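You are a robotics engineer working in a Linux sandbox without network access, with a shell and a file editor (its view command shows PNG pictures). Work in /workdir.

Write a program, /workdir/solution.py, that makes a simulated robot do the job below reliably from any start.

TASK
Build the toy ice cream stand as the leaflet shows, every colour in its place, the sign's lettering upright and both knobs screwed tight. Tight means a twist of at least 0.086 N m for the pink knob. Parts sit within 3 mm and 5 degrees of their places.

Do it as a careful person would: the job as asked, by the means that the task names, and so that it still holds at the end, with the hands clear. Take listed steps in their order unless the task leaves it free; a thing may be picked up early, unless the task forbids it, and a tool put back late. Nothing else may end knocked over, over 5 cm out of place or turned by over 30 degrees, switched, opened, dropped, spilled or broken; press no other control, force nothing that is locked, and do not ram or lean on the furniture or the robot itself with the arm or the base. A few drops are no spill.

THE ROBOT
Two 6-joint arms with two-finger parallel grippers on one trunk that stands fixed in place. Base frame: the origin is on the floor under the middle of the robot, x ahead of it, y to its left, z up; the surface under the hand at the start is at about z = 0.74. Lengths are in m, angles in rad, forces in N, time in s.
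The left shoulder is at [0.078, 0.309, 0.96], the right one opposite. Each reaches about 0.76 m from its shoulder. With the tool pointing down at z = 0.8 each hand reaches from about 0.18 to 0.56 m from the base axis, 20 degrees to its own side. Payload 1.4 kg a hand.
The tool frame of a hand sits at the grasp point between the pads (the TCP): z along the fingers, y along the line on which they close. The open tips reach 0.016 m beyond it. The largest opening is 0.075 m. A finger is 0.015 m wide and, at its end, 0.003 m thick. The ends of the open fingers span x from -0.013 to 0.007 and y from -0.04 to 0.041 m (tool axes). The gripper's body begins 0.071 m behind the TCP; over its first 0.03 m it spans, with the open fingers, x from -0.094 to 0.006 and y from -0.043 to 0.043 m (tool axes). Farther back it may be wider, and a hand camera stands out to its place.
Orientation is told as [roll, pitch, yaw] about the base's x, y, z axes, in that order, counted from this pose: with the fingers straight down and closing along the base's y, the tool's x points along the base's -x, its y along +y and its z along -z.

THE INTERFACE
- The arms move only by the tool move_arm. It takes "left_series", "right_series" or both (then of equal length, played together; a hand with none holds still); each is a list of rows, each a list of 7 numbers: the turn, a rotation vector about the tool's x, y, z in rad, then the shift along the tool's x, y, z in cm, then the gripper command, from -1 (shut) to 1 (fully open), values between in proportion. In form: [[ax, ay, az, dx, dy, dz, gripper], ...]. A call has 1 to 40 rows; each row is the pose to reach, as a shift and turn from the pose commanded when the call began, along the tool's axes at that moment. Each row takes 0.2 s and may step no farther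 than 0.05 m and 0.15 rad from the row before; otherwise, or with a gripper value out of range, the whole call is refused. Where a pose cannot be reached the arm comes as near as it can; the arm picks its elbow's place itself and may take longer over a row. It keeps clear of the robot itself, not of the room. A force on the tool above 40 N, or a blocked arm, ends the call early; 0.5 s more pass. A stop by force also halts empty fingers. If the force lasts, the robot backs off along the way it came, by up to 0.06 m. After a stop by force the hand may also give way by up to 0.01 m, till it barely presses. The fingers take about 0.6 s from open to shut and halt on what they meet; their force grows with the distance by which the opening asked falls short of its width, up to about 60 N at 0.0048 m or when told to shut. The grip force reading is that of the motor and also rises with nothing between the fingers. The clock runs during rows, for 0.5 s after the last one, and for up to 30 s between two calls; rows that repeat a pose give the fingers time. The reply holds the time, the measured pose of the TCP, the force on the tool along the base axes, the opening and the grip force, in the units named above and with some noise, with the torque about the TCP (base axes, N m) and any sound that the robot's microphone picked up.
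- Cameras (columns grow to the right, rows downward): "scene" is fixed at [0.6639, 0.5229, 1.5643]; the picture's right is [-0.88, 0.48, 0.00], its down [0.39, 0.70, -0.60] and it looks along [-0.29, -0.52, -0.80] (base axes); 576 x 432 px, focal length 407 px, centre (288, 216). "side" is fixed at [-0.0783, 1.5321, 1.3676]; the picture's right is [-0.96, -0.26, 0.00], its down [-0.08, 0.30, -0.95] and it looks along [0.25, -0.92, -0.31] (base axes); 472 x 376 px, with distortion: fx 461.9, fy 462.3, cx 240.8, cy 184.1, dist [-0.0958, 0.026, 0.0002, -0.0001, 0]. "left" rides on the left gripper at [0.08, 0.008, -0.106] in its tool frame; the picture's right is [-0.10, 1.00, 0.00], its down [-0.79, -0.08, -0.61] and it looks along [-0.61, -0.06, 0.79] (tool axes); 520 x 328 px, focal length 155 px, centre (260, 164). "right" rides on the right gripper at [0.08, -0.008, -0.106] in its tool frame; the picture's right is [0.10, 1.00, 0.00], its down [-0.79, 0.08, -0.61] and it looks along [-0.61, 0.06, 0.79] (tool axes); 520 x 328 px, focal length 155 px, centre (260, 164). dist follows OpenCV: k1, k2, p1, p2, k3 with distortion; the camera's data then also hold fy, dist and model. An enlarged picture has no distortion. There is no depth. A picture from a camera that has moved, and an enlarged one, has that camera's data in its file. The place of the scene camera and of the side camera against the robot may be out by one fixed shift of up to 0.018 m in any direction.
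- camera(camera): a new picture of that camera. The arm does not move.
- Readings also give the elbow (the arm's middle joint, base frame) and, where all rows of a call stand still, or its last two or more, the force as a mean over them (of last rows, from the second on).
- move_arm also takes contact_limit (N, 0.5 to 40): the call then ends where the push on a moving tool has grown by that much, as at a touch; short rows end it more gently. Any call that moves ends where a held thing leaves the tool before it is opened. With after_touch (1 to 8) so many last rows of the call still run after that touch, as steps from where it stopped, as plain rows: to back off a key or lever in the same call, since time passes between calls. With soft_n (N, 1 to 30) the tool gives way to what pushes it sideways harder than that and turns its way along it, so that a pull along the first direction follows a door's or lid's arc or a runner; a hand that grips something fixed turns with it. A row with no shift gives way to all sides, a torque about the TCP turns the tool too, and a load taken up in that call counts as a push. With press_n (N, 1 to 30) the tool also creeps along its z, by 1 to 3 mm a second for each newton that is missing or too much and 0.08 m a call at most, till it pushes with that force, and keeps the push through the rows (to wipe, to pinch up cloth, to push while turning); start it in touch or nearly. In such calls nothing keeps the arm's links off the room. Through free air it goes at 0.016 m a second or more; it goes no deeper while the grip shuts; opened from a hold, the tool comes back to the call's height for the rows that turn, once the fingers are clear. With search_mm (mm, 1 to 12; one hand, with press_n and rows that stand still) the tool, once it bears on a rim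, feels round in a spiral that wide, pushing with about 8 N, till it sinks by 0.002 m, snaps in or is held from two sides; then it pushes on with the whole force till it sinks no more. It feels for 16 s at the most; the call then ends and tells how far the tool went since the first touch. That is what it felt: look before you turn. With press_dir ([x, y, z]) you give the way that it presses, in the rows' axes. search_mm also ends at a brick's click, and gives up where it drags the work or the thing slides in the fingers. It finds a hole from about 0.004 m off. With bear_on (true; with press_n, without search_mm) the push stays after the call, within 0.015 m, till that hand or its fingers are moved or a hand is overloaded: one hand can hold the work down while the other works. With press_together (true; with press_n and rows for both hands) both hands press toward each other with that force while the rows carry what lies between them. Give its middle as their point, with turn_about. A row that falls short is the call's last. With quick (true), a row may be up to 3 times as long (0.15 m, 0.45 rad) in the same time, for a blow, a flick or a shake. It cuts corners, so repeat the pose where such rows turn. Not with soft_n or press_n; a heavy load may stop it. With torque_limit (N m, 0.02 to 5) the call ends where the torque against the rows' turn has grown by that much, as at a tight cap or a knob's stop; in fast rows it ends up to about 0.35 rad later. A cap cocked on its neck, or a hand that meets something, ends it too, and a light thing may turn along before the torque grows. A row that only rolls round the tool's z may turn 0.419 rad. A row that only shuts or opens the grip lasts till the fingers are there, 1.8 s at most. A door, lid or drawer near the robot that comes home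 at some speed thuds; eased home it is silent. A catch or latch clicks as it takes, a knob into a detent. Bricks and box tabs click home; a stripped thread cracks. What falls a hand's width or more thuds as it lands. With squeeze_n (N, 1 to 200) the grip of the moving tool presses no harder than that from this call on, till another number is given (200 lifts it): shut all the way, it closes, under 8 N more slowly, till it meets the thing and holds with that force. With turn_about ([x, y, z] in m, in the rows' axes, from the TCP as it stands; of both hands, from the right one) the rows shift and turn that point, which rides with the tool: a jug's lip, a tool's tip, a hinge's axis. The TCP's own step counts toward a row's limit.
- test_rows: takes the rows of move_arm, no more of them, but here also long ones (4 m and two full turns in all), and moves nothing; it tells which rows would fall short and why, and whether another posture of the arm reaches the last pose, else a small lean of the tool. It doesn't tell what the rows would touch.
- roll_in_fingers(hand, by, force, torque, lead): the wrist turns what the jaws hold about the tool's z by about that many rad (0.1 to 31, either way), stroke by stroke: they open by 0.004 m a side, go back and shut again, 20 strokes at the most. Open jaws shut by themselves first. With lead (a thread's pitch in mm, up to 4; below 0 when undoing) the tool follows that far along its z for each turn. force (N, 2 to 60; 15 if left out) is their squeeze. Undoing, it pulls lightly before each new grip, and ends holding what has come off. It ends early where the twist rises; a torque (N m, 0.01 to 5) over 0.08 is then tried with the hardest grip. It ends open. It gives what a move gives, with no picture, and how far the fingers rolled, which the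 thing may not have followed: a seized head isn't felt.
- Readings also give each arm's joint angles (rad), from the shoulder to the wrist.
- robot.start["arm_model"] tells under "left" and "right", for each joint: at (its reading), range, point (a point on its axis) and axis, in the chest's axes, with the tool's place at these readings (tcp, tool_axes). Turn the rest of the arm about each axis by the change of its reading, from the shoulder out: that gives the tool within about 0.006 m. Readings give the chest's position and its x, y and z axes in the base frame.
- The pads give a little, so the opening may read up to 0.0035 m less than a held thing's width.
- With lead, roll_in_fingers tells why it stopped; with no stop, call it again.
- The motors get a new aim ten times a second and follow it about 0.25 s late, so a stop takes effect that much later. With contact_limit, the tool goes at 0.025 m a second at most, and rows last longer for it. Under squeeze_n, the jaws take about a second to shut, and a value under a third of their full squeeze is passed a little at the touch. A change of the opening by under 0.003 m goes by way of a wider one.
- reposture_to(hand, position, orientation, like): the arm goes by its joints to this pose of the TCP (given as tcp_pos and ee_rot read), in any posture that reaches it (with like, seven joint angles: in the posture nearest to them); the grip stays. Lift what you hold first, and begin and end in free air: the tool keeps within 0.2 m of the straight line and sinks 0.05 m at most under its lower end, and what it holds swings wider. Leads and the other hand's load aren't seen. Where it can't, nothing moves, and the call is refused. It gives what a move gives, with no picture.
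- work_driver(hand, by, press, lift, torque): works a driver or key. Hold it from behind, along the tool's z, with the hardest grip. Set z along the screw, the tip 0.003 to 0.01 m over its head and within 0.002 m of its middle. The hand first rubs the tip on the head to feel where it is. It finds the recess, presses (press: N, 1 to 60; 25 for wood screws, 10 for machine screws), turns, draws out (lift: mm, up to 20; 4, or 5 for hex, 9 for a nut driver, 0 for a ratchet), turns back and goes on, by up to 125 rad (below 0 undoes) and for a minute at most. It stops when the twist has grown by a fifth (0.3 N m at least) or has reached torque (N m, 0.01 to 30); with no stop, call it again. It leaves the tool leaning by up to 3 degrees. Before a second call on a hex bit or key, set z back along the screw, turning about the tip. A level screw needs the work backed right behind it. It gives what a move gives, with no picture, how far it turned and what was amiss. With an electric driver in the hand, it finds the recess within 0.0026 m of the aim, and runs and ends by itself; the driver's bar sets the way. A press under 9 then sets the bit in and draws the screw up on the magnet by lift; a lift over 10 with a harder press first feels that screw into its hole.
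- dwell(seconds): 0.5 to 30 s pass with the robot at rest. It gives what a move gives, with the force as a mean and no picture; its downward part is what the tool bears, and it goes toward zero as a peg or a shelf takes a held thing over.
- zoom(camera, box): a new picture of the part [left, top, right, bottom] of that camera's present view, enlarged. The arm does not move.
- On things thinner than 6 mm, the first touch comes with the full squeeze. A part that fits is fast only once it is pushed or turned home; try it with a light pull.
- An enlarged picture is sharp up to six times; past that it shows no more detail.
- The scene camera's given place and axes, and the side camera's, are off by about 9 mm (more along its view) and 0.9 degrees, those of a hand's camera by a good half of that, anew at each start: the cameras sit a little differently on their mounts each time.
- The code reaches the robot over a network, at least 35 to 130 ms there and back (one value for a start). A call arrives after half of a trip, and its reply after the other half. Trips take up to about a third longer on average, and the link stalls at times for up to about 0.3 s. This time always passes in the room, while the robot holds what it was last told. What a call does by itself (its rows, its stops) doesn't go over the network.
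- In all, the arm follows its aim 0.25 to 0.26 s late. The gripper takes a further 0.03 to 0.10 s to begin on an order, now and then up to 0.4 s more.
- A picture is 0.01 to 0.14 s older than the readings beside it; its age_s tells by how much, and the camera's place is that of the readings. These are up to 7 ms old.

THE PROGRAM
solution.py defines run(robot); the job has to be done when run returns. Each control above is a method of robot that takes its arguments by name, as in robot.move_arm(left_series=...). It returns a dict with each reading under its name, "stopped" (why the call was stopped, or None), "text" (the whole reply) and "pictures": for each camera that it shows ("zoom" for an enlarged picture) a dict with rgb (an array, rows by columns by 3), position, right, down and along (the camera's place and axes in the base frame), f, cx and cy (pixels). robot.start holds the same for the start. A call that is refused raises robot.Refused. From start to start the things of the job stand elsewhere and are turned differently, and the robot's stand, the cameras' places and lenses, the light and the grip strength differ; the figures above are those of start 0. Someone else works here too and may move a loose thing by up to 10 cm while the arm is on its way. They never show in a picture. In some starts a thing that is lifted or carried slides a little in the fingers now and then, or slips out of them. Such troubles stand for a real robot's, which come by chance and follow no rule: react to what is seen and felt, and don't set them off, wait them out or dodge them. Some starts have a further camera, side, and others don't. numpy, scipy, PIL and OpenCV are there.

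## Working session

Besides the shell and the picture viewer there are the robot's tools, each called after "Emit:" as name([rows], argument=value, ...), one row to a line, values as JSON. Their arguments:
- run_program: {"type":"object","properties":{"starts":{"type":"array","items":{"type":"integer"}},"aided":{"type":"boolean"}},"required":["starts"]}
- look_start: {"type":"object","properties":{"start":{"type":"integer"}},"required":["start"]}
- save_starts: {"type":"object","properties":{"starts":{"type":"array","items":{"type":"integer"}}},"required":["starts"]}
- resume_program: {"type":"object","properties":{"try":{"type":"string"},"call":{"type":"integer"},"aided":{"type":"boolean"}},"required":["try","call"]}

Start 0 reads:
time_s: 0.0
left_tcp_pos: [0.2777, 0.4394, 0.9659]
left_ee_rot: [0.007, 0.009, -0.002]
left_force: [-0.2, 0.6, -0.8]
left_torque: [-0.01, 0.02, 0.03]
left_width: 0.0747
left_gripper_force: 0.0
left_joint angles: [-0.483, 0.098, 0.0, 1.78, 1.269, 1.581, -0.485]
left_elbow: [0.1015, 0.32, 1.2209]
right_tcp_pos: [0.3253, -0.2246, 0.9685]
right_ee_rot: [0.0, -0.002, -0.002]
right_force: [-0.1, -0.4, -0.7]
right_torque: [0.02, 0.0, 0.04]
right_width: 0.075
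right_gripper_force: 0.1
right_joint angles: [0.239, 0.175, 0.0, 1.679, 1.285, 1.571, 0.241]
right_elbow: [0.1241, -0.2852, 1.22]
chest position: [-0.0, -0.0001, 0.96]
chest axes: [[1.0, -0.0004, 0.0], [0.0004, 1.0, 0.0], [0.0, 0.0, 1.0]]
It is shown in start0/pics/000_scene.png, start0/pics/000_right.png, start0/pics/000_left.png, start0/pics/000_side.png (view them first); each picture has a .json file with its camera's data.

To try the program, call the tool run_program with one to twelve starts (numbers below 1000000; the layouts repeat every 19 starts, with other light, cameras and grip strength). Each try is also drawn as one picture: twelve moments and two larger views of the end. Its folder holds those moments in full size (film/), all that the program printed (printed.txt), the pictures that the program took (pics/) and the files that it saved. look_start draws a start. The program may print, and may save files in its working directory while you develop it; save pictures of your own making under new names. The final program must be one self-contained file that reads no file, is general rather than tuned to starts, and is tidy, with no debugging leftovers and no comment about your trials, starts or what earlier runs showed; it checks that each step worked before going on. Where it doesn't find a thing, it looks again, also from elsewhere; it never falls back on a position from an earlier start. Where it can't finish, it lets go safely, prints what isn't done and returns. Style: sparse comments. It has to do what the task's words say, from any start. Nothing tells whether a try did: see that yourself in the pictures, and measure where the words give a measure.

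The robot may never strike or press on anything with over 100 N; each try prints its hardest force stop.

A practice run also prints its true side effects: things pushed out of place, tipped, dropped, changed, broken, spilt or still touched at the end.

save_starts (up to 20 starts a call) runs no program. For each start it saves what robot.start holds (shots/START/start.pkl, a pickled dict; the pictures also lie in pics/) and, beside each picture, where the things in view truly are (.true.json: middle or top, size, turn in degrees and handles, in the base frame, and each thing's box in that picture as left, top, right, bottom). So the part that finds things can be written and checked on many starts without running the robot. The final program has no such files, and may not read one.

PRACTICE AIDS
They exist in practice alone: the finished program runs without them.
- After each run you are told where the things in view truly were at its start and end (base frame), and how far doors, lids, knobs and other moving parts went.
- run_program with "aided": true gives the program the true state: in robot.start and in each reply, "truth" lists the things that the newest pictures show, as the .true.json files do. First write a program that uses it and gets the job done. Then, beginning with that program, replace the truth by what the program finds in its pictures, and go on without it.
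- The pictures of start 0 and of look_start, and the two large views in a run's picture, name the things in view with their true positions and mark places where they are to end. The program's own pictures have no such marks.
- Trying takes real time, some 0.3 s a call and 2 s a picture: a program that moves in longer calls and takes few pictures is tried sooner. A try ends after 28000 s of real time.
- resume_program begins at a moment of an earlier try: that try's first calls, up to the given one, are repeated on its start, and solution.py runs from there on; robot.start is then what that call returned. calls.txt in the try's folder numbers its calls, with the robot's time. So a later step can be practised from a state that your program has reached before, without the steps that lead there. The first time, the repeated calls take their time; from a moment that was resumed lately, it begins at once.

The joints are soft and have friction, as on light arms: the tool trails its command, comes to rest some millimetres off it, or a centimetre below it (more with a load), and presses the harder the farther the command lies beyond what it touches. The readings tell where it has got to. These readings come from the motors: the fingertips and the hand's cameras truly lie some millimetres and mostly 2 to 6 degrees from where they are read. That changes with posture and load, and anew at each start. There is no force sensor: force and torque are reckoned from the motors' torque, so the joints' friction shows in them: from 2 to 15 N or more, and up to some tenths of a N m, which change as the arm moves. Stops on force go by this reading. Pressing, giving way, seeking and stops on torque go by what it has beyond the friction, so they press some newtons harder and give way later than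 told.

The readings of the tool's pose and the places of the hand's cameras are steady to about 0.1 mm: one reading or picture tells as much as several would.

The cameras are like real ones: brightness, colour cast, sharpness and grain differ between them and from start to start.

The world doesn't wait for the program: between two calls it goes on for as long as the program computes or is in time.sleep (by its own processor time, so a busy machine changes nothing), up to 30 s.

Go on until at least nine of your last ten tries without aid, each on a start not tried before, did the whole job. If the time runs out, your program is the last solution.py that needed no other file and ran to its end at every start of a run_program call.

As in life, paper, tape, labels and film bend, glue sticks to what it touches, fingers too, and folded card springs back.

```bash
cd /workdir; ls -laR . | head -60; nproc; free -g; python3 -c "import cv2, numpy, scipy; print(cv2.__version__, numpy.__version__, scipy.__version__)"; pip list 2>/dev/null
```

```text
.:
total 16
drwxr-xr-x  4 agent agent 4096 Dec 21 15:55 .
drwxr-xr-x 22 root  root  4096 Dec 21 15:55 ..
drwxr-xr-x  2 agent agent 4096 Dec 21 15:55 pics
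drwxr-xr-x  3 agent agent 4096 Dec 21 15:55 start0

./pics:
total 8
drwxr-xr-x 2 agent agent 4096 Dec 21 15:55 .
drwxr-xr-x 4 agent agent 4096 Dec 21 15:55 ..

./start0:
total 12
drwxr-xr-x 3 agent agent 4096 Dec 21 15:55 .
drwxr-xr-x 4 agent agent 4096 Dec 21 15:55 ..
drwxr-xr-x 2 agent agent 4096 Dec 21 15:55 pics

./start0/pics:
total 1156
drwxr-xr-x 2 agent agent   4096 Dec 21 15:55 .
drwxr-xr-x 3 agent agent   4096 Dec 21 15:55 ..
-rw-r--r-- 1 agent agent    197 Jan  1  1970 000_left.json
-rw-r--r-- 1 agent agent 229510 Jan  1  1970 000_left.png
-rw-r--r-- 1 agent agent    200 Jan  1  1970 000_right.json
-rw-r--r-- 1 agent agent 245457 Jan  1  1970 000_right.png
-rw-r--r-- 1 agent agent    197 Jan  1  1970 000_scene.json
-rw-r--r-- 1 agent agent 413391 Jan  1  1970 000_scene.png
-rw-r--r-- 1 agent agent    277 Jan  1  1970 000_side.json
-rw-r--r-- 1 agent agent 263470 Jan  1  1970 000_side.png
2
               total        used        free      shared  buff/cache   available
Mem:               3           0           3           0           0           3
Swap:              0           0           0
4.12.0 2.3.5 1.16.1
```

View /workdir/start0/pics/000_scene.png

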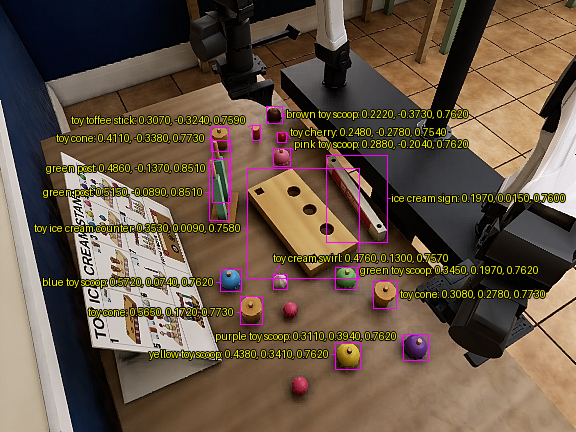

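View /workdir/start0/pics/000_right.png

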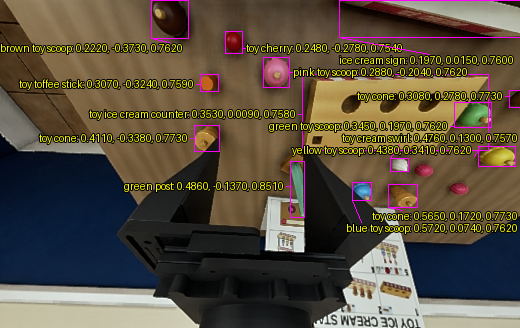

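View /workdir/start0/pics/000_left.png

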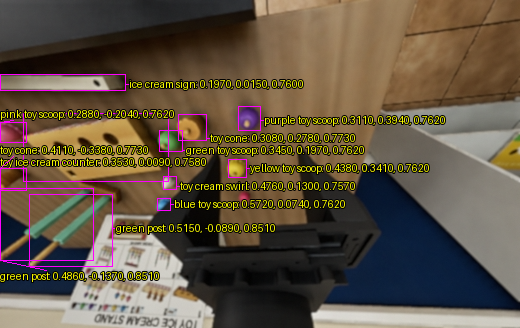

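View /workdir/start0/pics/000_side.png

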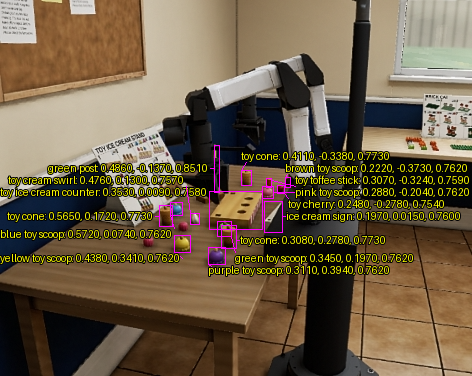

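Emit:
save_starts(starts=[0,1,2,3,4,5,6,7,8,9,10,11,12,13,14,15,16,17,18])

```text
shots/0: start.pkl, pics/000_scene.true.json, pics/000_right.true.json, pics/000_left.true.json, pics/000_side.true.json
shots/1: start.pkl, pics/000_scene.true.json, pics/000_right.true.json, pics/000_left.true.json, pics/000_side.true.json
shots/2: start.pkl, pics/000_scene.true.json, pics/000_right.true.json, pics/000_left.true.json, pics/000_side.true.json
shots/3: start.pkl, pics/000_scene.true.json, pics/000_right.true.json, pics/000_left.true.json, pics/000_side.true.json
shots/4: start.pkl, pics/000_scene.true.json, pics/000_right.true.json, pics/000_left.true.json, pics/000_side.true.json
shots/5: start.pkl, pics/000_scene.true.json, pics/000_right.true.json, pics/000_left.true.json, pics/000_side.true.json
shots/6: start.pkl, pics/000_scene.true.json, pics/000_right.true.json, pics/000_left.true.json, pics/000_side.true.json
shots/7: start.pkl, pics/000_scene.true.json, pics/000_right.true.json, pics/000_left.true.json, pics/000_side.true.json
shots/8: start.pkl, pics/000_scene.true.json, pics/000_right.true.json, pics/000_left.true.json, pics/000_side.true.json
shots/9: start.pkl, pics/000_scene.true.json, pics/000_right.true.json, pics/000_left.true.json, pics/000_side.true.json
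shots/10: start.pkl, pics/000_scene.true.json, pics/000_right.true.json, pics/000_left.true.json, pics/000_side.true.json
shots/11: start.pkl, pics/000_scene.true.json, pics/000_right.true.json, pics/000_left.true.json, pics/000_side.true.json
shots/12: start.pkl, pics/000_scene.true.json, pics/000_right.true.json, pics/000_left.true.json, pics/000_side.true.json
shots/13: start.pkl, pics/000_scene.true.json, pics/000_right.true.json, pics/000_left.true.json, pics/000_side.true.json
shots/14: start.pkl, pics/000_scene.true.json, pics/000_right.true.json, pics/000_left.true.json, pics/000_side.true.json
shots/15: start.pkl, pics/000_scene.true.json, pics/000_right.true.json, pics/000_left.true.json, pics/000_side.true.json
shots/16: start.pkl, pics/000_scene.true.json, pics/000_right.true.json, pics/000_left.true.json, pics/000_side.true.json
shots/17: start.pkl, pics/000_scene.true.json, pics/000_right.true.json, pics/000_left.true.json, pics/000_side.true.json
shots/18: start.pkl, pics/000_scene.true.json, pics/000_right.true.json, pics/000_left.true.json, pics/000_side.true.json
```

```bash
cd /workdir; cat start0/pics/*.json; ls -R shots | head -40
```

```text
{"position": [0.1999, 0.447, 1.0731], "right": [0.0999, 0.995, 0.0062], "down": [0.7926, -0.0834, 0.6041], "along": [0.6015, -0.0554, -0.7969], "f": 154.7, "cx": 260.0, "cy": 164.0, "age_s": 0.043}{"position": [0.2452, -0.2322, 1.0736], "right": [-0.0948, 0.9955, -0.0007], "down": [0.7866, 0.0754, 0.6129], "along": [0.6101, 0.0576, -0.7902], "f": 154.7, "cx": 260.0, "cy": 164.0, "age_s": 0.041}{"position": [0.6639, 0.5229, 1.5643], "right": [-0.8758, 0.4827, 0.0], "down": [0.3874, 0.7029, -0.5965], "along": [-0.288, -0.5224, -0.8026], "f": 407.4, "cx": 288.0, "cy": 216.0, "age_s": 0.075}{"position": [-0.0783,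 1.5321, 1.3676], "right": [-0.9646, -0.2637, 0.0], "down": [-0.082, 0.2998, -0.9505], "along": [0.2507, -0.9168, -0.3108], "f": 461.9, "cx": 240.8, "cy": 184.1, "fy": 462.3, "dist": [-0.0958, 0.026, 0.0002, -0.0001, 0], "model": "radial", "age_s": 0.058}shots:
0
1
10
11
12
13
14
15
16
17
18
2
3
4
5
6
7
8
9

shots/0:
pics
start.pkl

shots/0/pics:
000_left.json
000_left.png
000_left.true.json
000_right.json
000_right.png
000_right.true.json
000_scene.json
000_scene.png
000_scene.true.json
000_side.json
000_side.png
000_side.true.json

shots/1:
```

```bash
cd /workdir; cat shots/0/pics/000_scene.true.json; echo; python3 -c "
import pickle
s=pickle.load(open('shots/0/start.pkl','rb'))
for k,v in s.items():
    if k=='pictures':
        for c,p in v.items(): print(c,{a:(b.shape if a=='rgb' else b) for a,b in p.items()})
    else: print(k,v)
"; ls shots/*/pics/000_side.png
```

```text
{"time_s": 0.0, "things": [{"name": "toy ice cream counter", "centre": [0.353, 0.009, 0.758], "size": [0.28, 0.136, 0.036], "yaw": -86.0, "tilt": 0, "foot_top_z": [0.74, 0.776], "box": [247, 168, 359, 278]}, {"name": "toy cone", "centre": [0.565, 0.172, 0.773], "size": [0.044, 0.044, 0.067], "yaw": -76.0, "tilt": 0, "foot_top_z": [0.74, 0.807], "box": [240, 296, 262, 324]}, {"name": "pink toy scoop", "centre": [0.288, -0.204, 0.762], "size": [0.046, 0.045, 0.045], "yaw": 14.0, "tilt": 0, "foot_top_z": [0.74, 0.785], "box": [273, 148, 290, 166]}, {"name": "brown toy scoop", "centre": [0.222, -0.373, 0.762], "size": [0.046, 0.045, 0.045], "yaw": -62.0, "tilt": 0, "foot_top_z": [0.74, 0.785], "box": [266, 106, 282, 123]}, {"name": "toy cream swirl", "centre": [0.476, 0.13, 0.757], "size": [0.03, 0.029, 0.035], "yaw": -176.0, "tilt": 0, "foot_top_z": [0.74, 0.775], "box": [273, 274, 287, 289]}, {"name":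 "toy cone", "centre": [0.411, -0.338, 0.773], "size": [0.044, 0.044, 0.067], "yaw": 139.0, "tilt": 0, "foot_top_z": [0.74, 0.807], "box": [211, 127, 228, 151]}, {"name": "yellow toy scoop", "centre": [0.438, 0.341, 0.762], "size": [0.046, 0.045, 0.045], "yaw": -159.0, "tilt": 0, "foot_top_z": [0.74, 0.785], "box": [335, 343, 360, 369]}, {"name": "green toy scoop", "centre": [0.345, 0.197, 0.762], "size": [0.046, 0.045, 0.045], "yaw": -71.0, "tilt": 0, "foot_top_z": [0.74, 0.785], "box": [335, 267, 356, 289]}, {"name": "toy cherry", "centre": [0.248, -0.278, 0.754], "size": [0.028, 0.028, 0.027], "yaw": 32.0, "tilt": 0, "foot_top_z": [0.74, 0.767], "box": [277, 132, 286, 142]}, {"name": "toy cone", "centre": [0.308, 0.278, 0.773], "size": [0.044, 0.044, 0.067], "yaw": 123.0, "tilt": 0, "foot_top_z": [0.74, 0.807], "box": [373, 281, 396, 308]}, {"name": "blue toy scoop", "centre": [0.572, 0.074, 0.762], "size": [0.046, 0.045, 0.045], "yaw": -83.0, "tilt": 0, "foot_top_z": [0.74, 0.785], "box": [220, 269, 241, 291]}, {"name": "purple toy scoop", "centre": [0.311, 0.394, 0.762], "size": [0.046, 0.045, 0.045], "yaw": 85.0, "tilt": 0, "foot_top_z": [0.74, 0.785], "box": [403, 334, 428, 360]}, {"name": "toy toffee stick", "centre": [0.307, -0.324, 0.759], "size": [0.023, 0.023, 0.038], "yaw": 110.0, "tilt": 0, "foot_top_z": [0.74, 0.778], "box": [252, 125, 260, 140]}, {"name": "green post", "centre": [0.515, -0.089, 0.851], "size": [0.018, 0.018, 0.212], "yaw": -121.0, "tilt": 0, "foot_top_z": [0.745, 0.957], "box": [209, 159, 228, 220]}, {"name": "green post", "centre": [0.486, -0.137, 0.851], "size": [0.018, 0.018, 0.212], "yaw": -121.0, "tilt": 0, "foot_top_z": [0.745, 0.957], "box": [212, 140, 230, 202]}, {"name": "ice cream sign", "centre": [0.197, 0.015, 0.76], "size": [0.27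, 0.022, 0.04], "yaw": -96.0, "tilt": 0, "foot_top_z": [0.74, 0.78], "box": [326, 155, 387, 242]}]}
stopped None
text time_s: 0.0
left_tcp_pos: [0.2777, 0.4394, 0.9659]
left_ee_rot: [0.007, 0.009, -0.002]
left_force: [-0.2, 0.6, -0.8]
left_torque: [-0.01, 0.02, 0.03]
left_width: 0.0747
left_gripper_force: 0.0
left_joint angles: [-0.483, 0.098, 0.0, 1.78, 1.269, 1.581, -0.485]
left_elbow: [0.1015, 0.32, 1.2209]
right_tcp_pos: [0.3253, -0.2246, 0.9685]
right_ee_rot: [0.0, -0.002, -0.002]
right_force: [-0.1, -0.4, -0.7]
right_torque: [0.02, 0.0, 0.04]
right_width: 0.075
right_gripper_force: 0.1
right_joint angles: [0.239, 0.175, 0.0, 1.679, 1.285, 1.571, 0.241]
right_elbow: [0.1241, -0.2852, 1.22]
chest position: [-0.0, -0.0001, 0.96]
chest axes: [[1.0, -0.0004, 0.0], [0.0004, 1.0, 0.0], [0.0, 0.0, 1.0]]
time_s 0.0
left_tcp_pos [0.2777, 0.4394, 0.9659]
left_ee_rot [0.007, 0.009, -0.002]
left_force [-0.2, 0.6, -0.8]
left_torque [-0.01, 0.02, 0.03]
left_width 0.0747
left_gripper_force 0.0
left_joint angles [-0.483, 0.098, 0.0, 1.78, 1.269, 1.581, -0.485]
left_elbow [0.1015, 0.32, 1.2209]
right_tcp_pos [0.3253, -0.2246, 0.9685]
right_ee_rot [0.0, -0.002, -0.002]
right_force [-0.1, -0.4, -0.7]
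right_torque [0.02, 0.0, 0.04]
right_width 0.075
right_gripper_force 0.1
right_joint angles [0.239, 0.175, 0.0, 1.679, 1.285, 1.571, 0.241]
right_elbow [0.1241, -0.2852, 1.22]
chest position [-0.0, -0.0001, 0.96]
chest axes [[1.0, -0.0004, 0.0], [0.0004, 1.0, 0.0], [0.0, 0.0, 1.0]]
scene {'position': array([0.6639, 0.5229, 1.5643]), 'right': array([-0.8758,  0.4827,  0.    ]), 'down': array([ 0.3874,  0.7029, -0.5965]), 'along': array([-0.288 , -0.5224, -0.8026]), 'f': 407.4, 'cx': 288.0, 'cy': 216.0, 'age_s': 0.075, 'rgb': (432, 576, 3)}
right {'position': array([ 0.2452, -0.2322,  1.0736]), 'right': array([-9.480e-02,  9.955e-01, -7.000e-04]), 'down': array([0.7866, 0.0754, 0.6129]), 'along': array([ 0.6101,  0.0576, -0.7902]), 'f': 154.7, 'cx': 260.0, 'cy': 164.0, 'age_s': 0.041, 'rgb': (328, 520, 3)}
left {'position': array([0.1999, 0.447 , 1.0731]), 'right': array([0.0999, 0.995 , 0.0062]), 'down': array([ 0.7926, -0.0834,  0.6041]), 'along': array([ 0.6015, -0.0554, -0.7969]), 'f': 154.7, 'cx': 260.0, 'cy': 164.0, 'age_s': 0.043, 'rgb': (328, 520, 3)}
side {'position': array([-0.0783,  1.5321,  1.3676]), 'right': array([-0.9646, -0.2637,  0.    ]), 'down': array([-0.082 ,  0.2998, -0.9505]), 'along': array([ 0.2507, -0.9168, -0.3108]), 'f': 461.9, 'cx': 240.8, 'cy': 184.1, 'fy': 462.3, 'dist': array([-0.0958,  0.026 ,  0.0002, -0.0001,  0.    ]), 'model': 'radial', 'age_s': 0.058, 'rgb': (376, 472, 3)}
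arm_model {'left': {'at': [-0.48398, 0.09774, 0.0, 1.78024, 1.26816, 1.58179, -0.48555], 'range': [[-2.58309, 3.01942], [-1.53589, 2.05949], [0.0, 0.0], [0.03491, 3.05433], [-1.53589, 1.53589], [0.03491, 3.10669], [-2.05949, 2.05949]], 'point': [[0.06, 0.3, -0.0409], [0.0777, 0.3093, 0.0], [0.0777, 0.3093, 0.0], [0.1005, 0.3213, 0.2627], [0.3233, 0.4384, 0.2459], [0.358, 0.4566, 0.1717], [0.3227, 0.4385, 0.1366]], 'axis': [[0.0, 0.0, -1.0], [-0.4652, 0.8852, 0.0], [0.0, 0.0, 0.0], [-0.4652, 0.8852, 0.0], [-0.4652, 0.8852, 0.0], [0.8852, 0.4652, -0.0045], [0.0091, -0.0076, 0.9999]], 'slides': [False, False, False, False, False, False, False], 'tcp': [0.2775, 0.4396, 0.006], 'tool_axes': [[-1.0, 0.0016, 0.0091], [0.0017, 1.0, 0.0076], [-0.0091, 0.0076, -0.9999]]}, 'right': {'at': [0.23946, 0.17541, 0.0, 1.67988, 1.28491, 1.57115, 0.24155], 'range': [[-2.58309, 3.01942], [-1.53589, 2.05949], [0.0, 0.0], [0.03491, 3.05433], [-1.53589, 1.53589], [0.03491, 3.10669], [-2.05949, 2.05949]], 'point': [[0.06, -0.3, -0.0409], [0.0794, -0.2952, 0.0], [0.0794, -0.2952, 0.0], [0.1242, -0.2843, 0.26], [0.369, -0.2245, 0.2488], [0.4075, -0.2152, 0.1748], [0.3691, -0.2245, 0.1395]], 'axis': [[0.0, 0.0, 1.0], [-0.2372, 0.9715, 0.0], [0.0, 0.0, 0.0], [-0.2372, 0.9715, 0.0], [-0.2372, 0.9715, 0.0], [-0.9715, -0.2372, -0.0015], [0.0015, -0.0001, -1.0]], 'slides': [False, False, False, False, False, False, False], 'tcp': [0.3253, -0.2245, 0.0084], 'tool_axes': [[-1.0, 0.002, -0.0015], [0.002, 1.0, -0.0001], [0.0015, -0.0001, -1.0]]}}
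shots/0/pics/000_side.png
shots/1/pics/000_side.png
shots/10/pics/000_side.png
shots/11/pics/000_side.png
shots/12/pics/000_side.png
shots/13/pics/000_side.png
shots/14/pics/000_side.png
shots/15/pics/000_side.png
shots/16/pics/000_side.png
shots/17/pics/000_side.png
shots/18/pics/000_side.png
shots/2/pics/000_side.png
shots/3/pics/000_side.png
shots/4/pics/000_side.png
shots/5/pics/000_side.png
shots/6/pics/000_side.png
shots/7/pics/000_side.png
shots/8/pics/000_side.png
shots/9/pics/000_side.png
```

```bash
cd /workdir; mkdir -p v; python3 -c "
import pickle,cv2,numpy as np
ims=[]
for i in range(19):
    s=pickle.load(open(f'shots/{i}/start.pkl','rb'))
    im=s['pictures']['scene']['rgb'][:,:,::-1].copy()
    print(i,im.shape,s['pictures']['scene']['position'],s['pictures']['scene']['along'],s['pictures']['scene']['f'],list(s['pictures']))
    cv2.putText(im,str(i),(10,30),0,1,(0,255,255),2)
    ims.append(cv2.resize(im,(576,432)))
ims.append(ims[0]*0)
for k in range(0,18,6):
    cv2.imwrite(f'v/m{k//6}.png',np.vstack([np.hstack(ims[k:k+3]),np.hstack(ims[k+3:k+6])]))
"
```

```text
0 (432, 576, 3) [0.6639 0.5229 1.5643] [-0.288  -0.5224 -0.8026] 407.4 ['scene', 'right', 'left', 'side']
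1 (432, 576, 3) [0.8482 0.2775 1.6047] [-0.4431 -0.3525 -0.8242] 404.3 ['scene', 'right', 'left', 'side']
2 (432, 576, 3) [0.6384 0.4495 1.5267] [-0.2301 -0.577  -0.7836] 440.9 ['scene', 'right', 'left', 'side']
3 (432, 576, 3) [ 0.0139 -0.7964  1.4433] [ 0.2909  0.698  -0.6544] 560.5 ['scene', 'right', 'left', 'side']
4 (432, 576, 3) [0.784  0.981  1.5343] [-0.3094 -0.7655 -0.5641] 593.5 ['scene', 'right', 'left', 'side']
5 (432, 576, 3) [0.6215 0.4713 1.5557] [-0.1398 -0.5386 -0.8309] 514.4 ['scene', 'right', 'left', 'side']
6 (432, 576, 3) [ 0.7916 -0.3631  1.5759] [-0.4079  0.3707 -0.8344] 476.7 ['scene', 'right', 'left', 'side']
7 (432, 576, 3) [ 0.7868 -0.3963  1.5869] [-0.4342  0.3544 -0.8282] 520.0 ['scene', 'right', 'left', 'side']
8 (432, 576, 3) [ 0.7919 -0.4733  1.6058] [-0.3575  0.4328 -0.8275] 466.1 ['scene', 'right', 'left', 'side']
9 (432, 576, 3) [0.6322 0.618  1.43  ] [-0.2768 -0.6837 -0.6752] 473.1 ['scene', 'right', 'left', 'side']
10 (432, 576, 3) [0.4937 0.5931 1.629 ] [-0.086  -0.4966 -0.8637] 433.2 ['scene', 'right', 'left', 'side']
11 (432, 576, 3) [0.7683 0.4755 1.6008] [-0.3791 -0.4483 -0.8095] 483.6 ['scene', 'right', 'left', 'side']
12 (432, 576, 3) [0.6421 0.4862 1.6476] [-0.209  -0.4832 -0.8502] 448.3 ['scene', 'right', 'left', 'side']
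13 (432, 576, 3) [ 0.7545 -0.8358  1.7271] [-0.2954  0.6008 -0.7428] 593.5 ['scene', 'right', 'left', 'side']
14 (432, 576, 3) [ 0.7299 -0.6176  1.5662] [-0.2746  0.5423 -0.7941] 445.9 ['scene', 'right', 'left', 'side']
15 (432, 576, 3) [ 0.2407 -0.6139  1.6257] [ 0.1763  0.4608 -0.8698] 440.9 ['scene', 'right', 'left', 'side']
16 (432, 576, 3) [ 0.749  -0.8746  1.7596] [-0.228   0.6685 -0.7079] 593.5 ['scene', 'right', 'left', 'side']
17 (432, 576, 3) [ 0.7109 -0.7683  1.3349] [-0.4193  0.7105 -0.5652] 554.9 ['scene', 'right', 'left', 'side']
18 (432, 576, 3) [ 0.6431 -0.6852  1.4653] [-0.2998  0.6139 -0.7302] 498.3 ['scene', 'right', 'left', 'side']
```

View /workdir/v/m0.png

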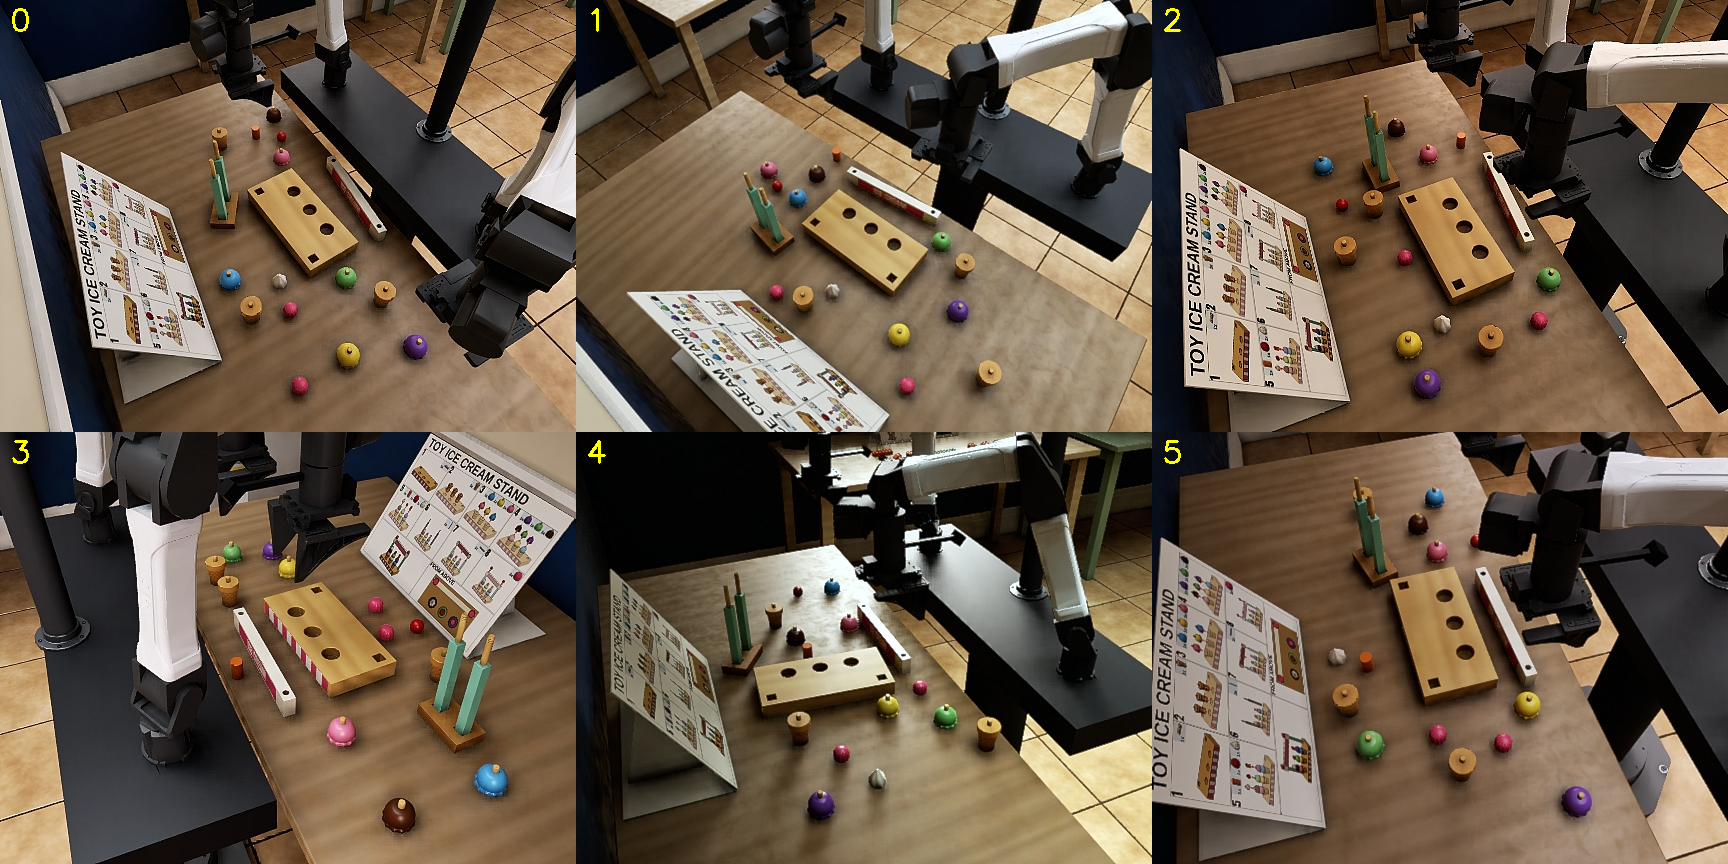

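View /workdir/v/m1.png

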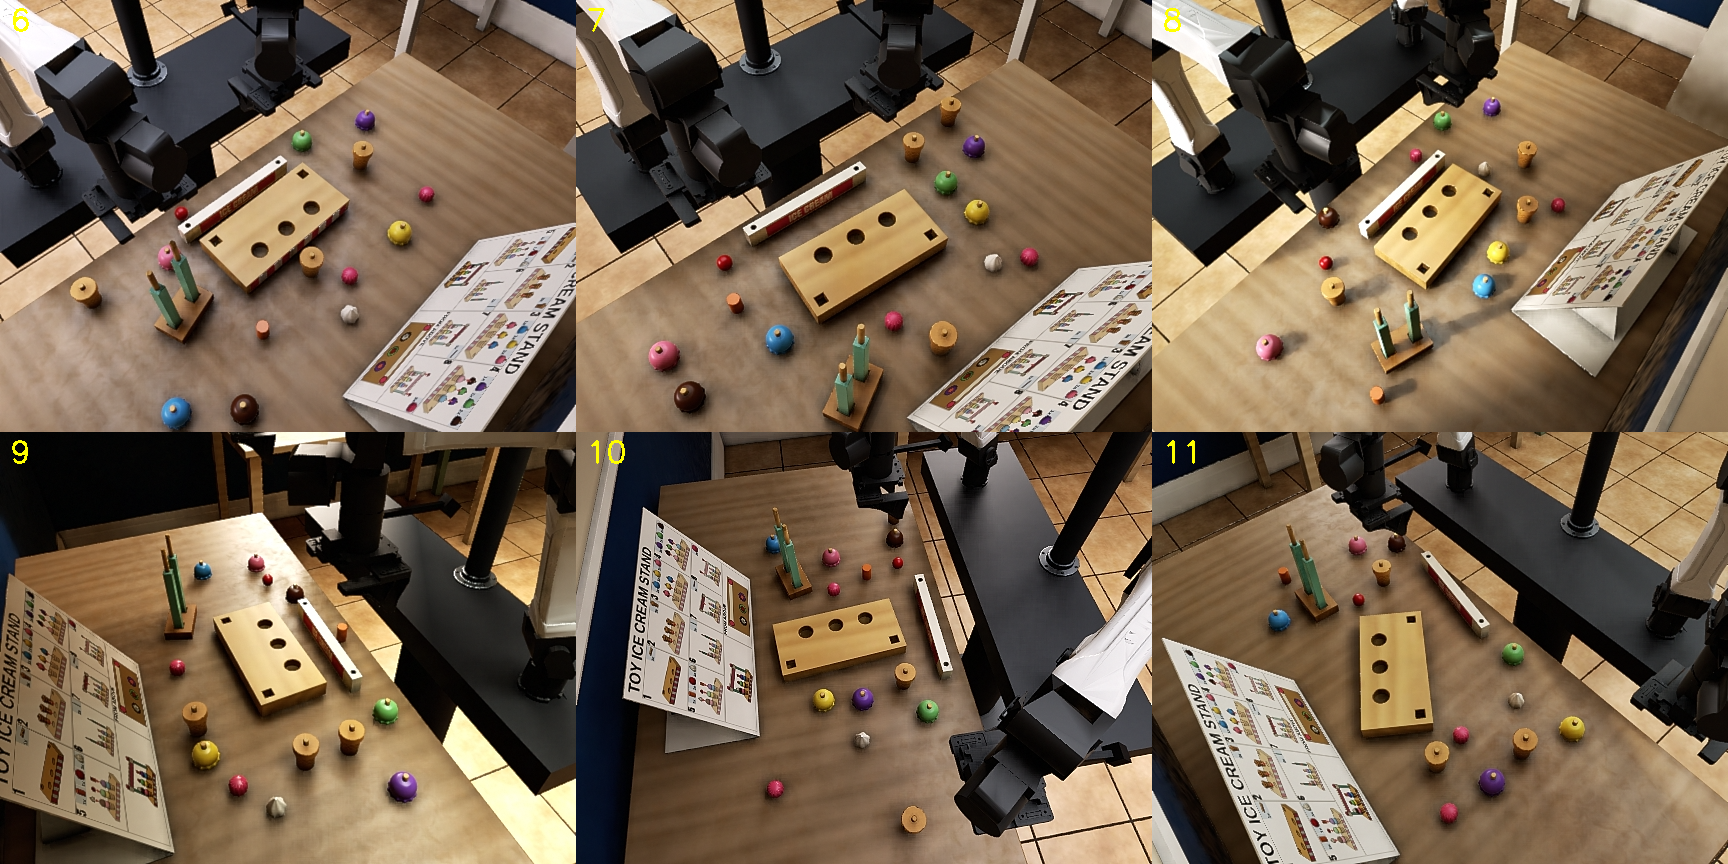

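View /workdir/v/m2.png

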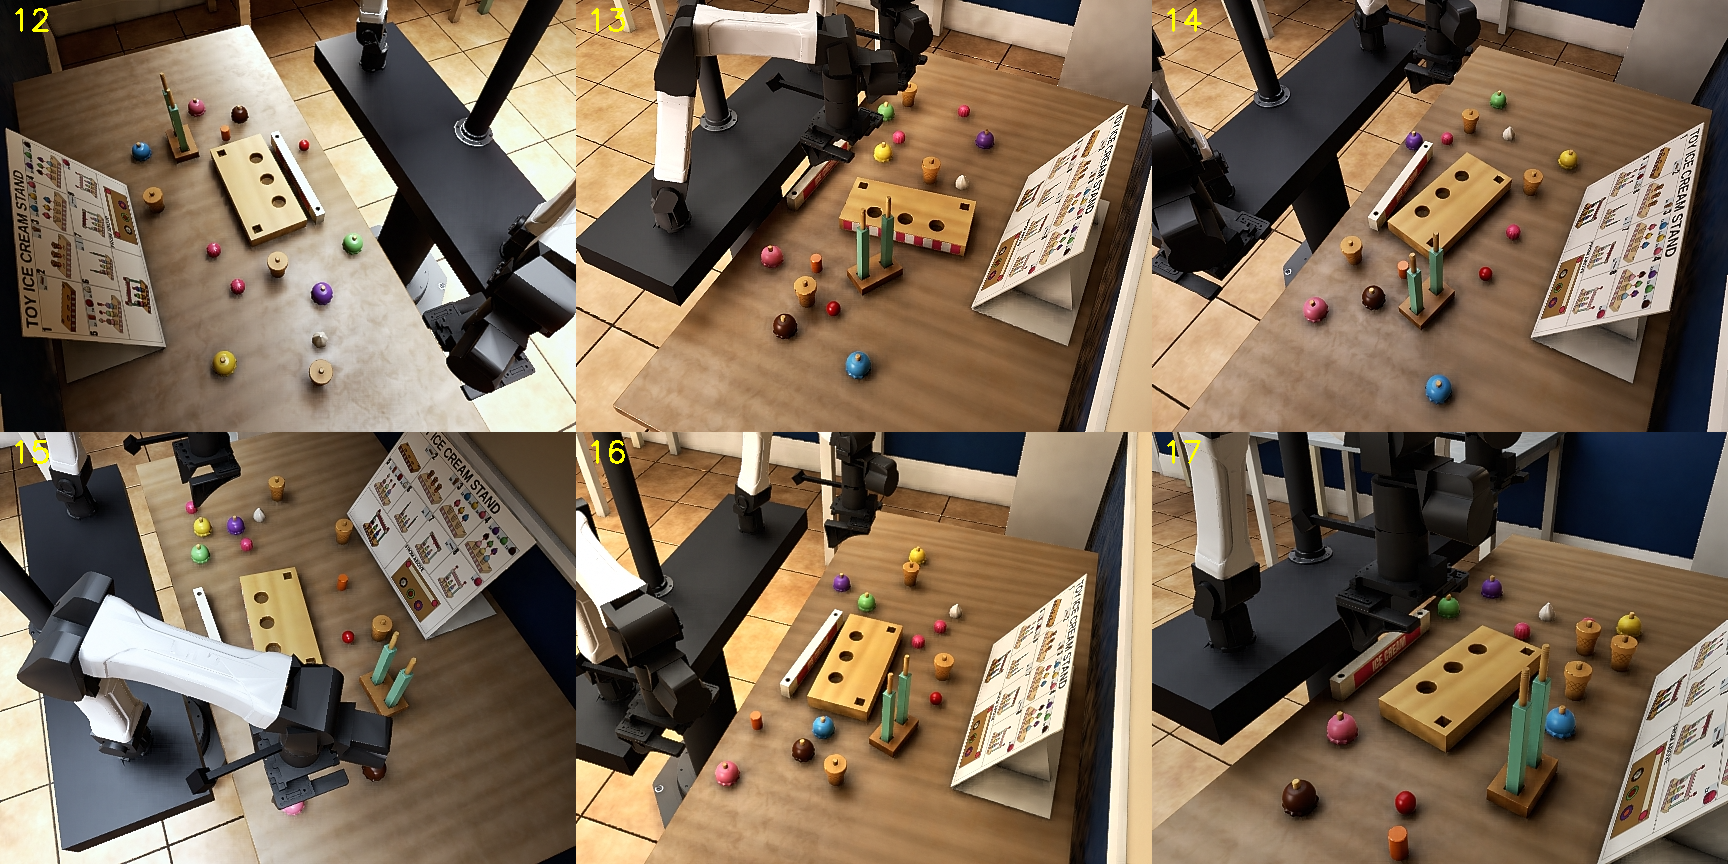

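```bash
cd /workdir; cat > solution.py <<'E'
import numpy as np, cv2
def run(robot):
    def z(cam,box,name):
        r=robot.zoom(camera=cam,box=box)
        p=r['pictures']['zoom']
        print(name,p['rgb'].shape,{k:v for k,v in p.items() if k!='rgb'}, list(r.keys()))
        print(r['text'])
    z('scene',[355,0,576,225],'a')
    z('scene',[380,20,480,120],'b')
    z('scene',[470,30,570,130],'c')
    z('scene',[360,80,460,180],'d')
    z('scene',[430,110,540,210],'e')
    z('scene',[230,140,410,290],'f')
    z('scene',[400,190,540,370],'g')
    z('scene',[190,100,310,190],'g')
    z('scene',[350,160,446,232],'g')
    z('right',[150,100,370,300],'g')
    z('left',[0,100,260,328],'g')
    z('side',[90,130,290,270],'g')
E
python3 - <<'E'
import json
for i in range(19):
    t=json.load(open(f'/workdir/shots/{i}/pics/000_scene.true.json'))['things']
    print(i,[(x['name'].replace('toy ','').replace('ice cream ',''),x['centre'][:2],x['yaw']) for x in t if any(k in x['name'] for k in('counter','sign','post'))])
E
```

```text
0 [('counter', [0.353, 0.009], -86.0), ('green post', [0.515, -0.089], -121.0), ('green post', [0.486, -0.137], -121.0), ('sign', [0.197, 0.015], -96.0)]
1 [('counter', [0.449, -0.05], -91.0), ('green post', [0.577, -0.213], -98.0), ('green post', [0.57, -0.268], -98.0), ('sign', [0.3, -0.077], -85.0)]
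2 [('counter', [0.403, -0.058], -87.0), ('green post', [0.487, -0.27], -88.0), ('green post', [0.49, -0.326], -88.0), ('sign', [0.251, -0.107], -97.0)]
3 [('counter', [0.412, -0.059], -86.0), ('green post', [0.508, -0.308], -86.0), ('green post', [0.512, -0.364], -86.0), ('sign', [0.274, -0.077], -90.0)]
4 [('counter', [0.476, 0.015], -6.0), ('green post', [0.632, -0.124], -125.0), ('green post', [0.6, -0.17], -125.0), ('sign', [0.288, -0.097], -90.0)]
5 [('counter', [0.47, -0.08], -90.0), ('green post', [0.549, -0.265], -75.0), ('green post', [0.564, -0.319], -75.0), ('sign', [0.348, -0.064], -88.0)]
6 [('counter', [0.389, -0.009], 91.0), ('green post', [0.403, -0.227], -70.0), ('green post', [0.422, -0.28], -70.0), ('sign', [0.285, -0.03], -90.0)]
7 [('counter', [0.411, -0.085], -95.0), ('green post', [0.583, -0.231], -63.0), ('green post', [0.609, -0.28], -63.0), ('sign', [0.255, -0.101], -92.0)]
8 [('counter', [0.439, -0.044], -88.0), ('green post', [0.562, -0.273], -110.0), ('green post', [0.543, -0.326], -110.0), ('sign', [0.327, -0.033], -90.0)]
9 [('counter', [0.417, -0.047], -87.0), ('green post', [0.567, -0.2], -110.0), ('green post', [0.548, -0.252], -110.0), ('sign', [0.285, -0.03], -90.0)]
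10 [('counter', [0.469, 0.055], 6.0), ('green post', [0.549, -0.118], -74.0), ('green post', [0.565, -0.171], -74.0), ('sign', [0.25, 0.054], -90.0)]
11 [('counter', [0.489, -0.017], 56.0), ('green post', [0.509, -0.267], -93.0), ('green post', [0.507, -0.323], -93.0), ('sign', [0.254, -0.1], -100.0)]
12 [('counter', [0.458, -0.115], -89.0), ('green post', [0.585, -0.292], -90.0), ('green post', [0.585, -0.348], -90.0), ('sign', [0.357, -0.108], -89.0)]
13 [('counter', [0.444, 0.004], 10.0), ('green post', [0.458, -0.143], -121.0), ('green post', [0.429, -0.191], -121.0), ('sign', [0.198, 0.052], -93.0)]
14 [('counter', [0.466, -0.033], -104.0), ('green post', [0.534, -0.246], -105.0), ('green post', [0.519, -0.3], -105.0), ('sign', [0.335, -0.03], -90.0)]
15 [('counter', [0.405, -0.105], -98.0), ('green post', [0.551, -0.311], -86.0), ('green post', [0.554, -0.367], -86.0), ('sign', [0.256, -0.092], -90.0)]
16 [('counter', [0.458, 0.01], -90.0), ('green post', [0.599, -0.115], -106.0), ('green post', [0.583, -0.169], -106.0), ('sign', [0.347, 0.014], -96.0)]
17 [('counter', [0.365, -0.097], -99.0), ('green post', [0.533, -0.217], -92.0), ('green post', [0.531, -0.272], -92.0), ('sign', [0.194, -0.093], -92.0)]
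18 [('counter', [0.349, -0.108], -88.0), ('green post', [0.492, -0.268], -103.0), ('green post', [0.48, -0.323], -103.0), ('sign', [0.221, -0.072], -85.0)]
```

Emit:
run_program(starts=[3], aided=true)

```text
start 3: the program ran to its end; ended at 1 s after 12 calls; force stops 0; side effects: none; picture: runs/002_start3/film.png
truly, at the start (base frame, m): toy ice cream counter middle [0.412, -0.059, 0.758], turned -86.0 degrees; toy cone middle [0.278, 0.219, 0.773], turned -162.0 degrees; pink toy scoop middle [0.334, -0.287, 0.762], turned -108.0 degrees; brown toy scoop middle [0.34, -0.456, 0.762], turned 70.0 degrees; toy cream swirl middle [0.604, 0.268, 0.757], turned 2.0 degrees; toy cone middle [0.56, -0.23, 0.773], turned 120.0 degrees; yellow toy scoop middle [0.44, 0.191, 0.762], turned 15.0 degrees; green toy scoop middle [0.34, 0.3, 0.762], turned 9.0 degrees; toy cherry middle [0.596, -0.099, 0.754], turned -16.0 degrees; toy cone middle [0.279, 0.132, 0.773], turned -43.0 degrees; blue toy scoop middle [0.499, -0.457, 0.762], turned -24.0 degrees; purple toy scoop middle [0.433, 0.276, 0.762], turned 40.0 degrees; toy toffee stick middle [0.222, -0.087, 0.759], turned 156.0 degrees; green post middle [0.508, -0.308, 0.851], turned -86.0 degrees; green post middle [0.512, -0.364, 0.851], turned -86.0 degrees; ice cream sign middle [0.274, -0.077, 0.76], turned -90.0 degrees
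truly, at the end (base frame, m): toy ice cream counter middle [0.412, -0.059, 0.758], turned -86.0 degrees; toy cone middle [0.278, 0.219, 0.773], turned -162.0 degrees; pink toy scoop middle [0.334, -0.287, 0.762], turned -108.0 degrees; brown toy scoop middle [0.34, -0.456, 0.762], turned 70.0 degrees; toy cream swirl middle [0.604, 0.268, 0.757], turned 2.0 degrees; toy cone middle [0.56, -0.23, 0.773], turned 120.0 degrees; yellow toy scoop middle [0.44, 0.191, 0.762], turned 15.0 degrees; green toy scoop middle [0.34, 0.3, 0.762], turned 9.0 degrees; toy cherry middle [0.596, -0.099, 0.754], turned -16.0 degrees; toy cone middle [0.279, 0.132, 0.773], turned -43.0 degrees; blue toy scoop middle [0.499, -0.457, 0.762], turned -24.0 degrees; purple toy scoop middle [0.433, 0.276, 0.762], turned 40.0 degrees; toy toffee stick middle [0.222, -0.087, 0.759], turned 156.0 degrees; green post middle [0.508, -0.308, 0.851], turned -86.0 degrees; green post middle [0.512, -0.364, 0.851], turned -86.0 degrees; ice cream sign middle [0.274, -0.077, 0.76], turned -90.0 degrees
195.8, 'cy': 218.9, 'age_s': 0.104} ['stopped', 'text', '2.88 times; it has an f, cx and cy of its own', 'truth', 'pictures']
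2.88 times; it has an f, cx and cy of its own
g (432, 576, 3) {'position': array([ 0.0139, -0.7964,  1.4433]), 'right': array([ 0.923 , -0.3847,  0.    ]), 'down': array([-0.2518, -0.604 , -0.7562]), 'along': array([ 0.2909,  0.698 , -0.6544]), 'f': 1345.3, 'cx': -115.2, 'cy': 62.4, 'age_s': 0.131} ['stopped', 'text', '2.40 times; it has an f, cx and cy of its own', 'truth', 'pictures']
2.40 times; it has an f, cx and cy of its own
g (432, 576, 3) {'position': array([ 0.0139, -0.7964,  1.4433]), 'right': array([ 0.923 , -0.3847,  0.    ]), 'down': array([-0.2518, -0.604 , -0.7562]), 'along': array([ 0.2909,  0.698 , -0.6544]), 'f': 2690.6, 'cx': 470.4, 'cy': 556.8, 'age_s': 0.125} ['stopped', 'text', '4.80 times; it has an f, cx and cy of its own', 'truth', 'pictures']
4.80 times; it has an f, cx and cy of its own
g (432, 576, 3) {'position': array([ 0.0139, -0.7964,  1.4433]), 'right': array([ 0.923 , -0.3847,  0.    ]), 'down': array([-0.2518, -0.604 , -0.7562]), 'along': array([ 0.2909,  0.698 , -0.6544]), 'f': 3363.2, 'cx': -372.0, 'cy': 336.0, 'age_s': 0.128} ['stopped', 'text', '6.00 times; it has an f, cx and cy of its own', 'truth', 'pictures']
6.00 times; it has an f, cx and cy of its own
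g (328, 520, 3) {'position': array([ 0.2093, -0.1738,  1.1258]), 'right': array([-0.0989,  0.9951,  0.0053]), 'down': array([0.7878, 0.0751, 0.6113]), 'along': array([ 0.6079,  0.0645, -0.7914]), 'f': 253.7, 'cx': 260.0, 'cy': 105.0, 'age_s': 0.123} ['stopped', 'text', '1.64 times; it has an f, cx and cy of its own', 'truth', 'pictures']
1.64 times; it has an f, cx and cy of its own
g (328, 520, 3) {'position': array([0.1788, 0.0987, 1.1142]), 'right': array([ 0.0984,  0.9952, -0.0011]), 'down': array([ 0.7871, -0.0773,  0.6121]), 'along': array([ 0.609 , -0.0611, -0.7908]), 'f': 222.5, 'cx': 374.0, 'cy': 92.1, 'age_s': 0.132} ['stopped', 'text', '1.44 times; it has an f, cx and cy of its own', 'truth', 'pictures']
1.44 times; it has an f, cx and cy of its own
g (376, 472, 3) {'position': array([0.0892, 1.1426, 1.2279]), 'right': array([-0.9564, -0.292 ,  0.    ]), 'down': array([-0.0843,  0.276 , -0.9575]), 'along': array([ 0.2796, -0.9157, -0.2886]), 'f': 1077.9, 'cx': 356.5, 'cy': 150.3, 'age_s': 0.11} ['stopped', 'text', '2.33 times; it has an f, cx and cy of its own', 'truth', 'pictures']
2.33 times; it has an f, cx and cy of its own
```

```bash
cd /workdir; ls -R runs | head -60; cat runs/002_start3/calls.txt; ls pics
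```

```text
runs:
002_start3

runs/002_start3:
calls.txt
film
film.png
pics
printed.txt
solution.py

runs/002_start3/film:
00_0s.png
01_0s.png
02_0s.png
03_0s.png
04_0s.png
05_0s.png
06_1s.png
07_1s.png
08_1s.png
09_1s.png
10_1s.png
11_1s.png

runs/002_start3/pics:
000_left.json
000_left.png
000_right.json
000_right.png
000_scene.json
000_scene.png
000_side.json
000_side.png
001_zoom.json
001_zoom.png
002_zoom.json
002_zoom.png
003_zoom.json
003_zoom.png
004_zoom.json
004_zoom.png
005_zoom.json
005_zoom.png
006_zoom.json
006_zoom.png
007_zoom.json
007_zoom.png
008_zoom.json
008_zoom.png
009_zoom.json
009_zoom.png
010_zoom.json
010_zoom.png
011_zoom.json
011_zoom.png
012_zoom.json
012_zoom.png
1 0.1 s zoom
2 0.2 s zoom
3 0.2 s zoom
4 0.3 s zoom
5 0.3 s zoom
6 0.4 s zoom
7 0.5 s zoom
8 0.5 s zoom
9 0.6 s zoom
10 0.7 s zoom
11 0.7 s zoom
12 0.8 s zoom
```

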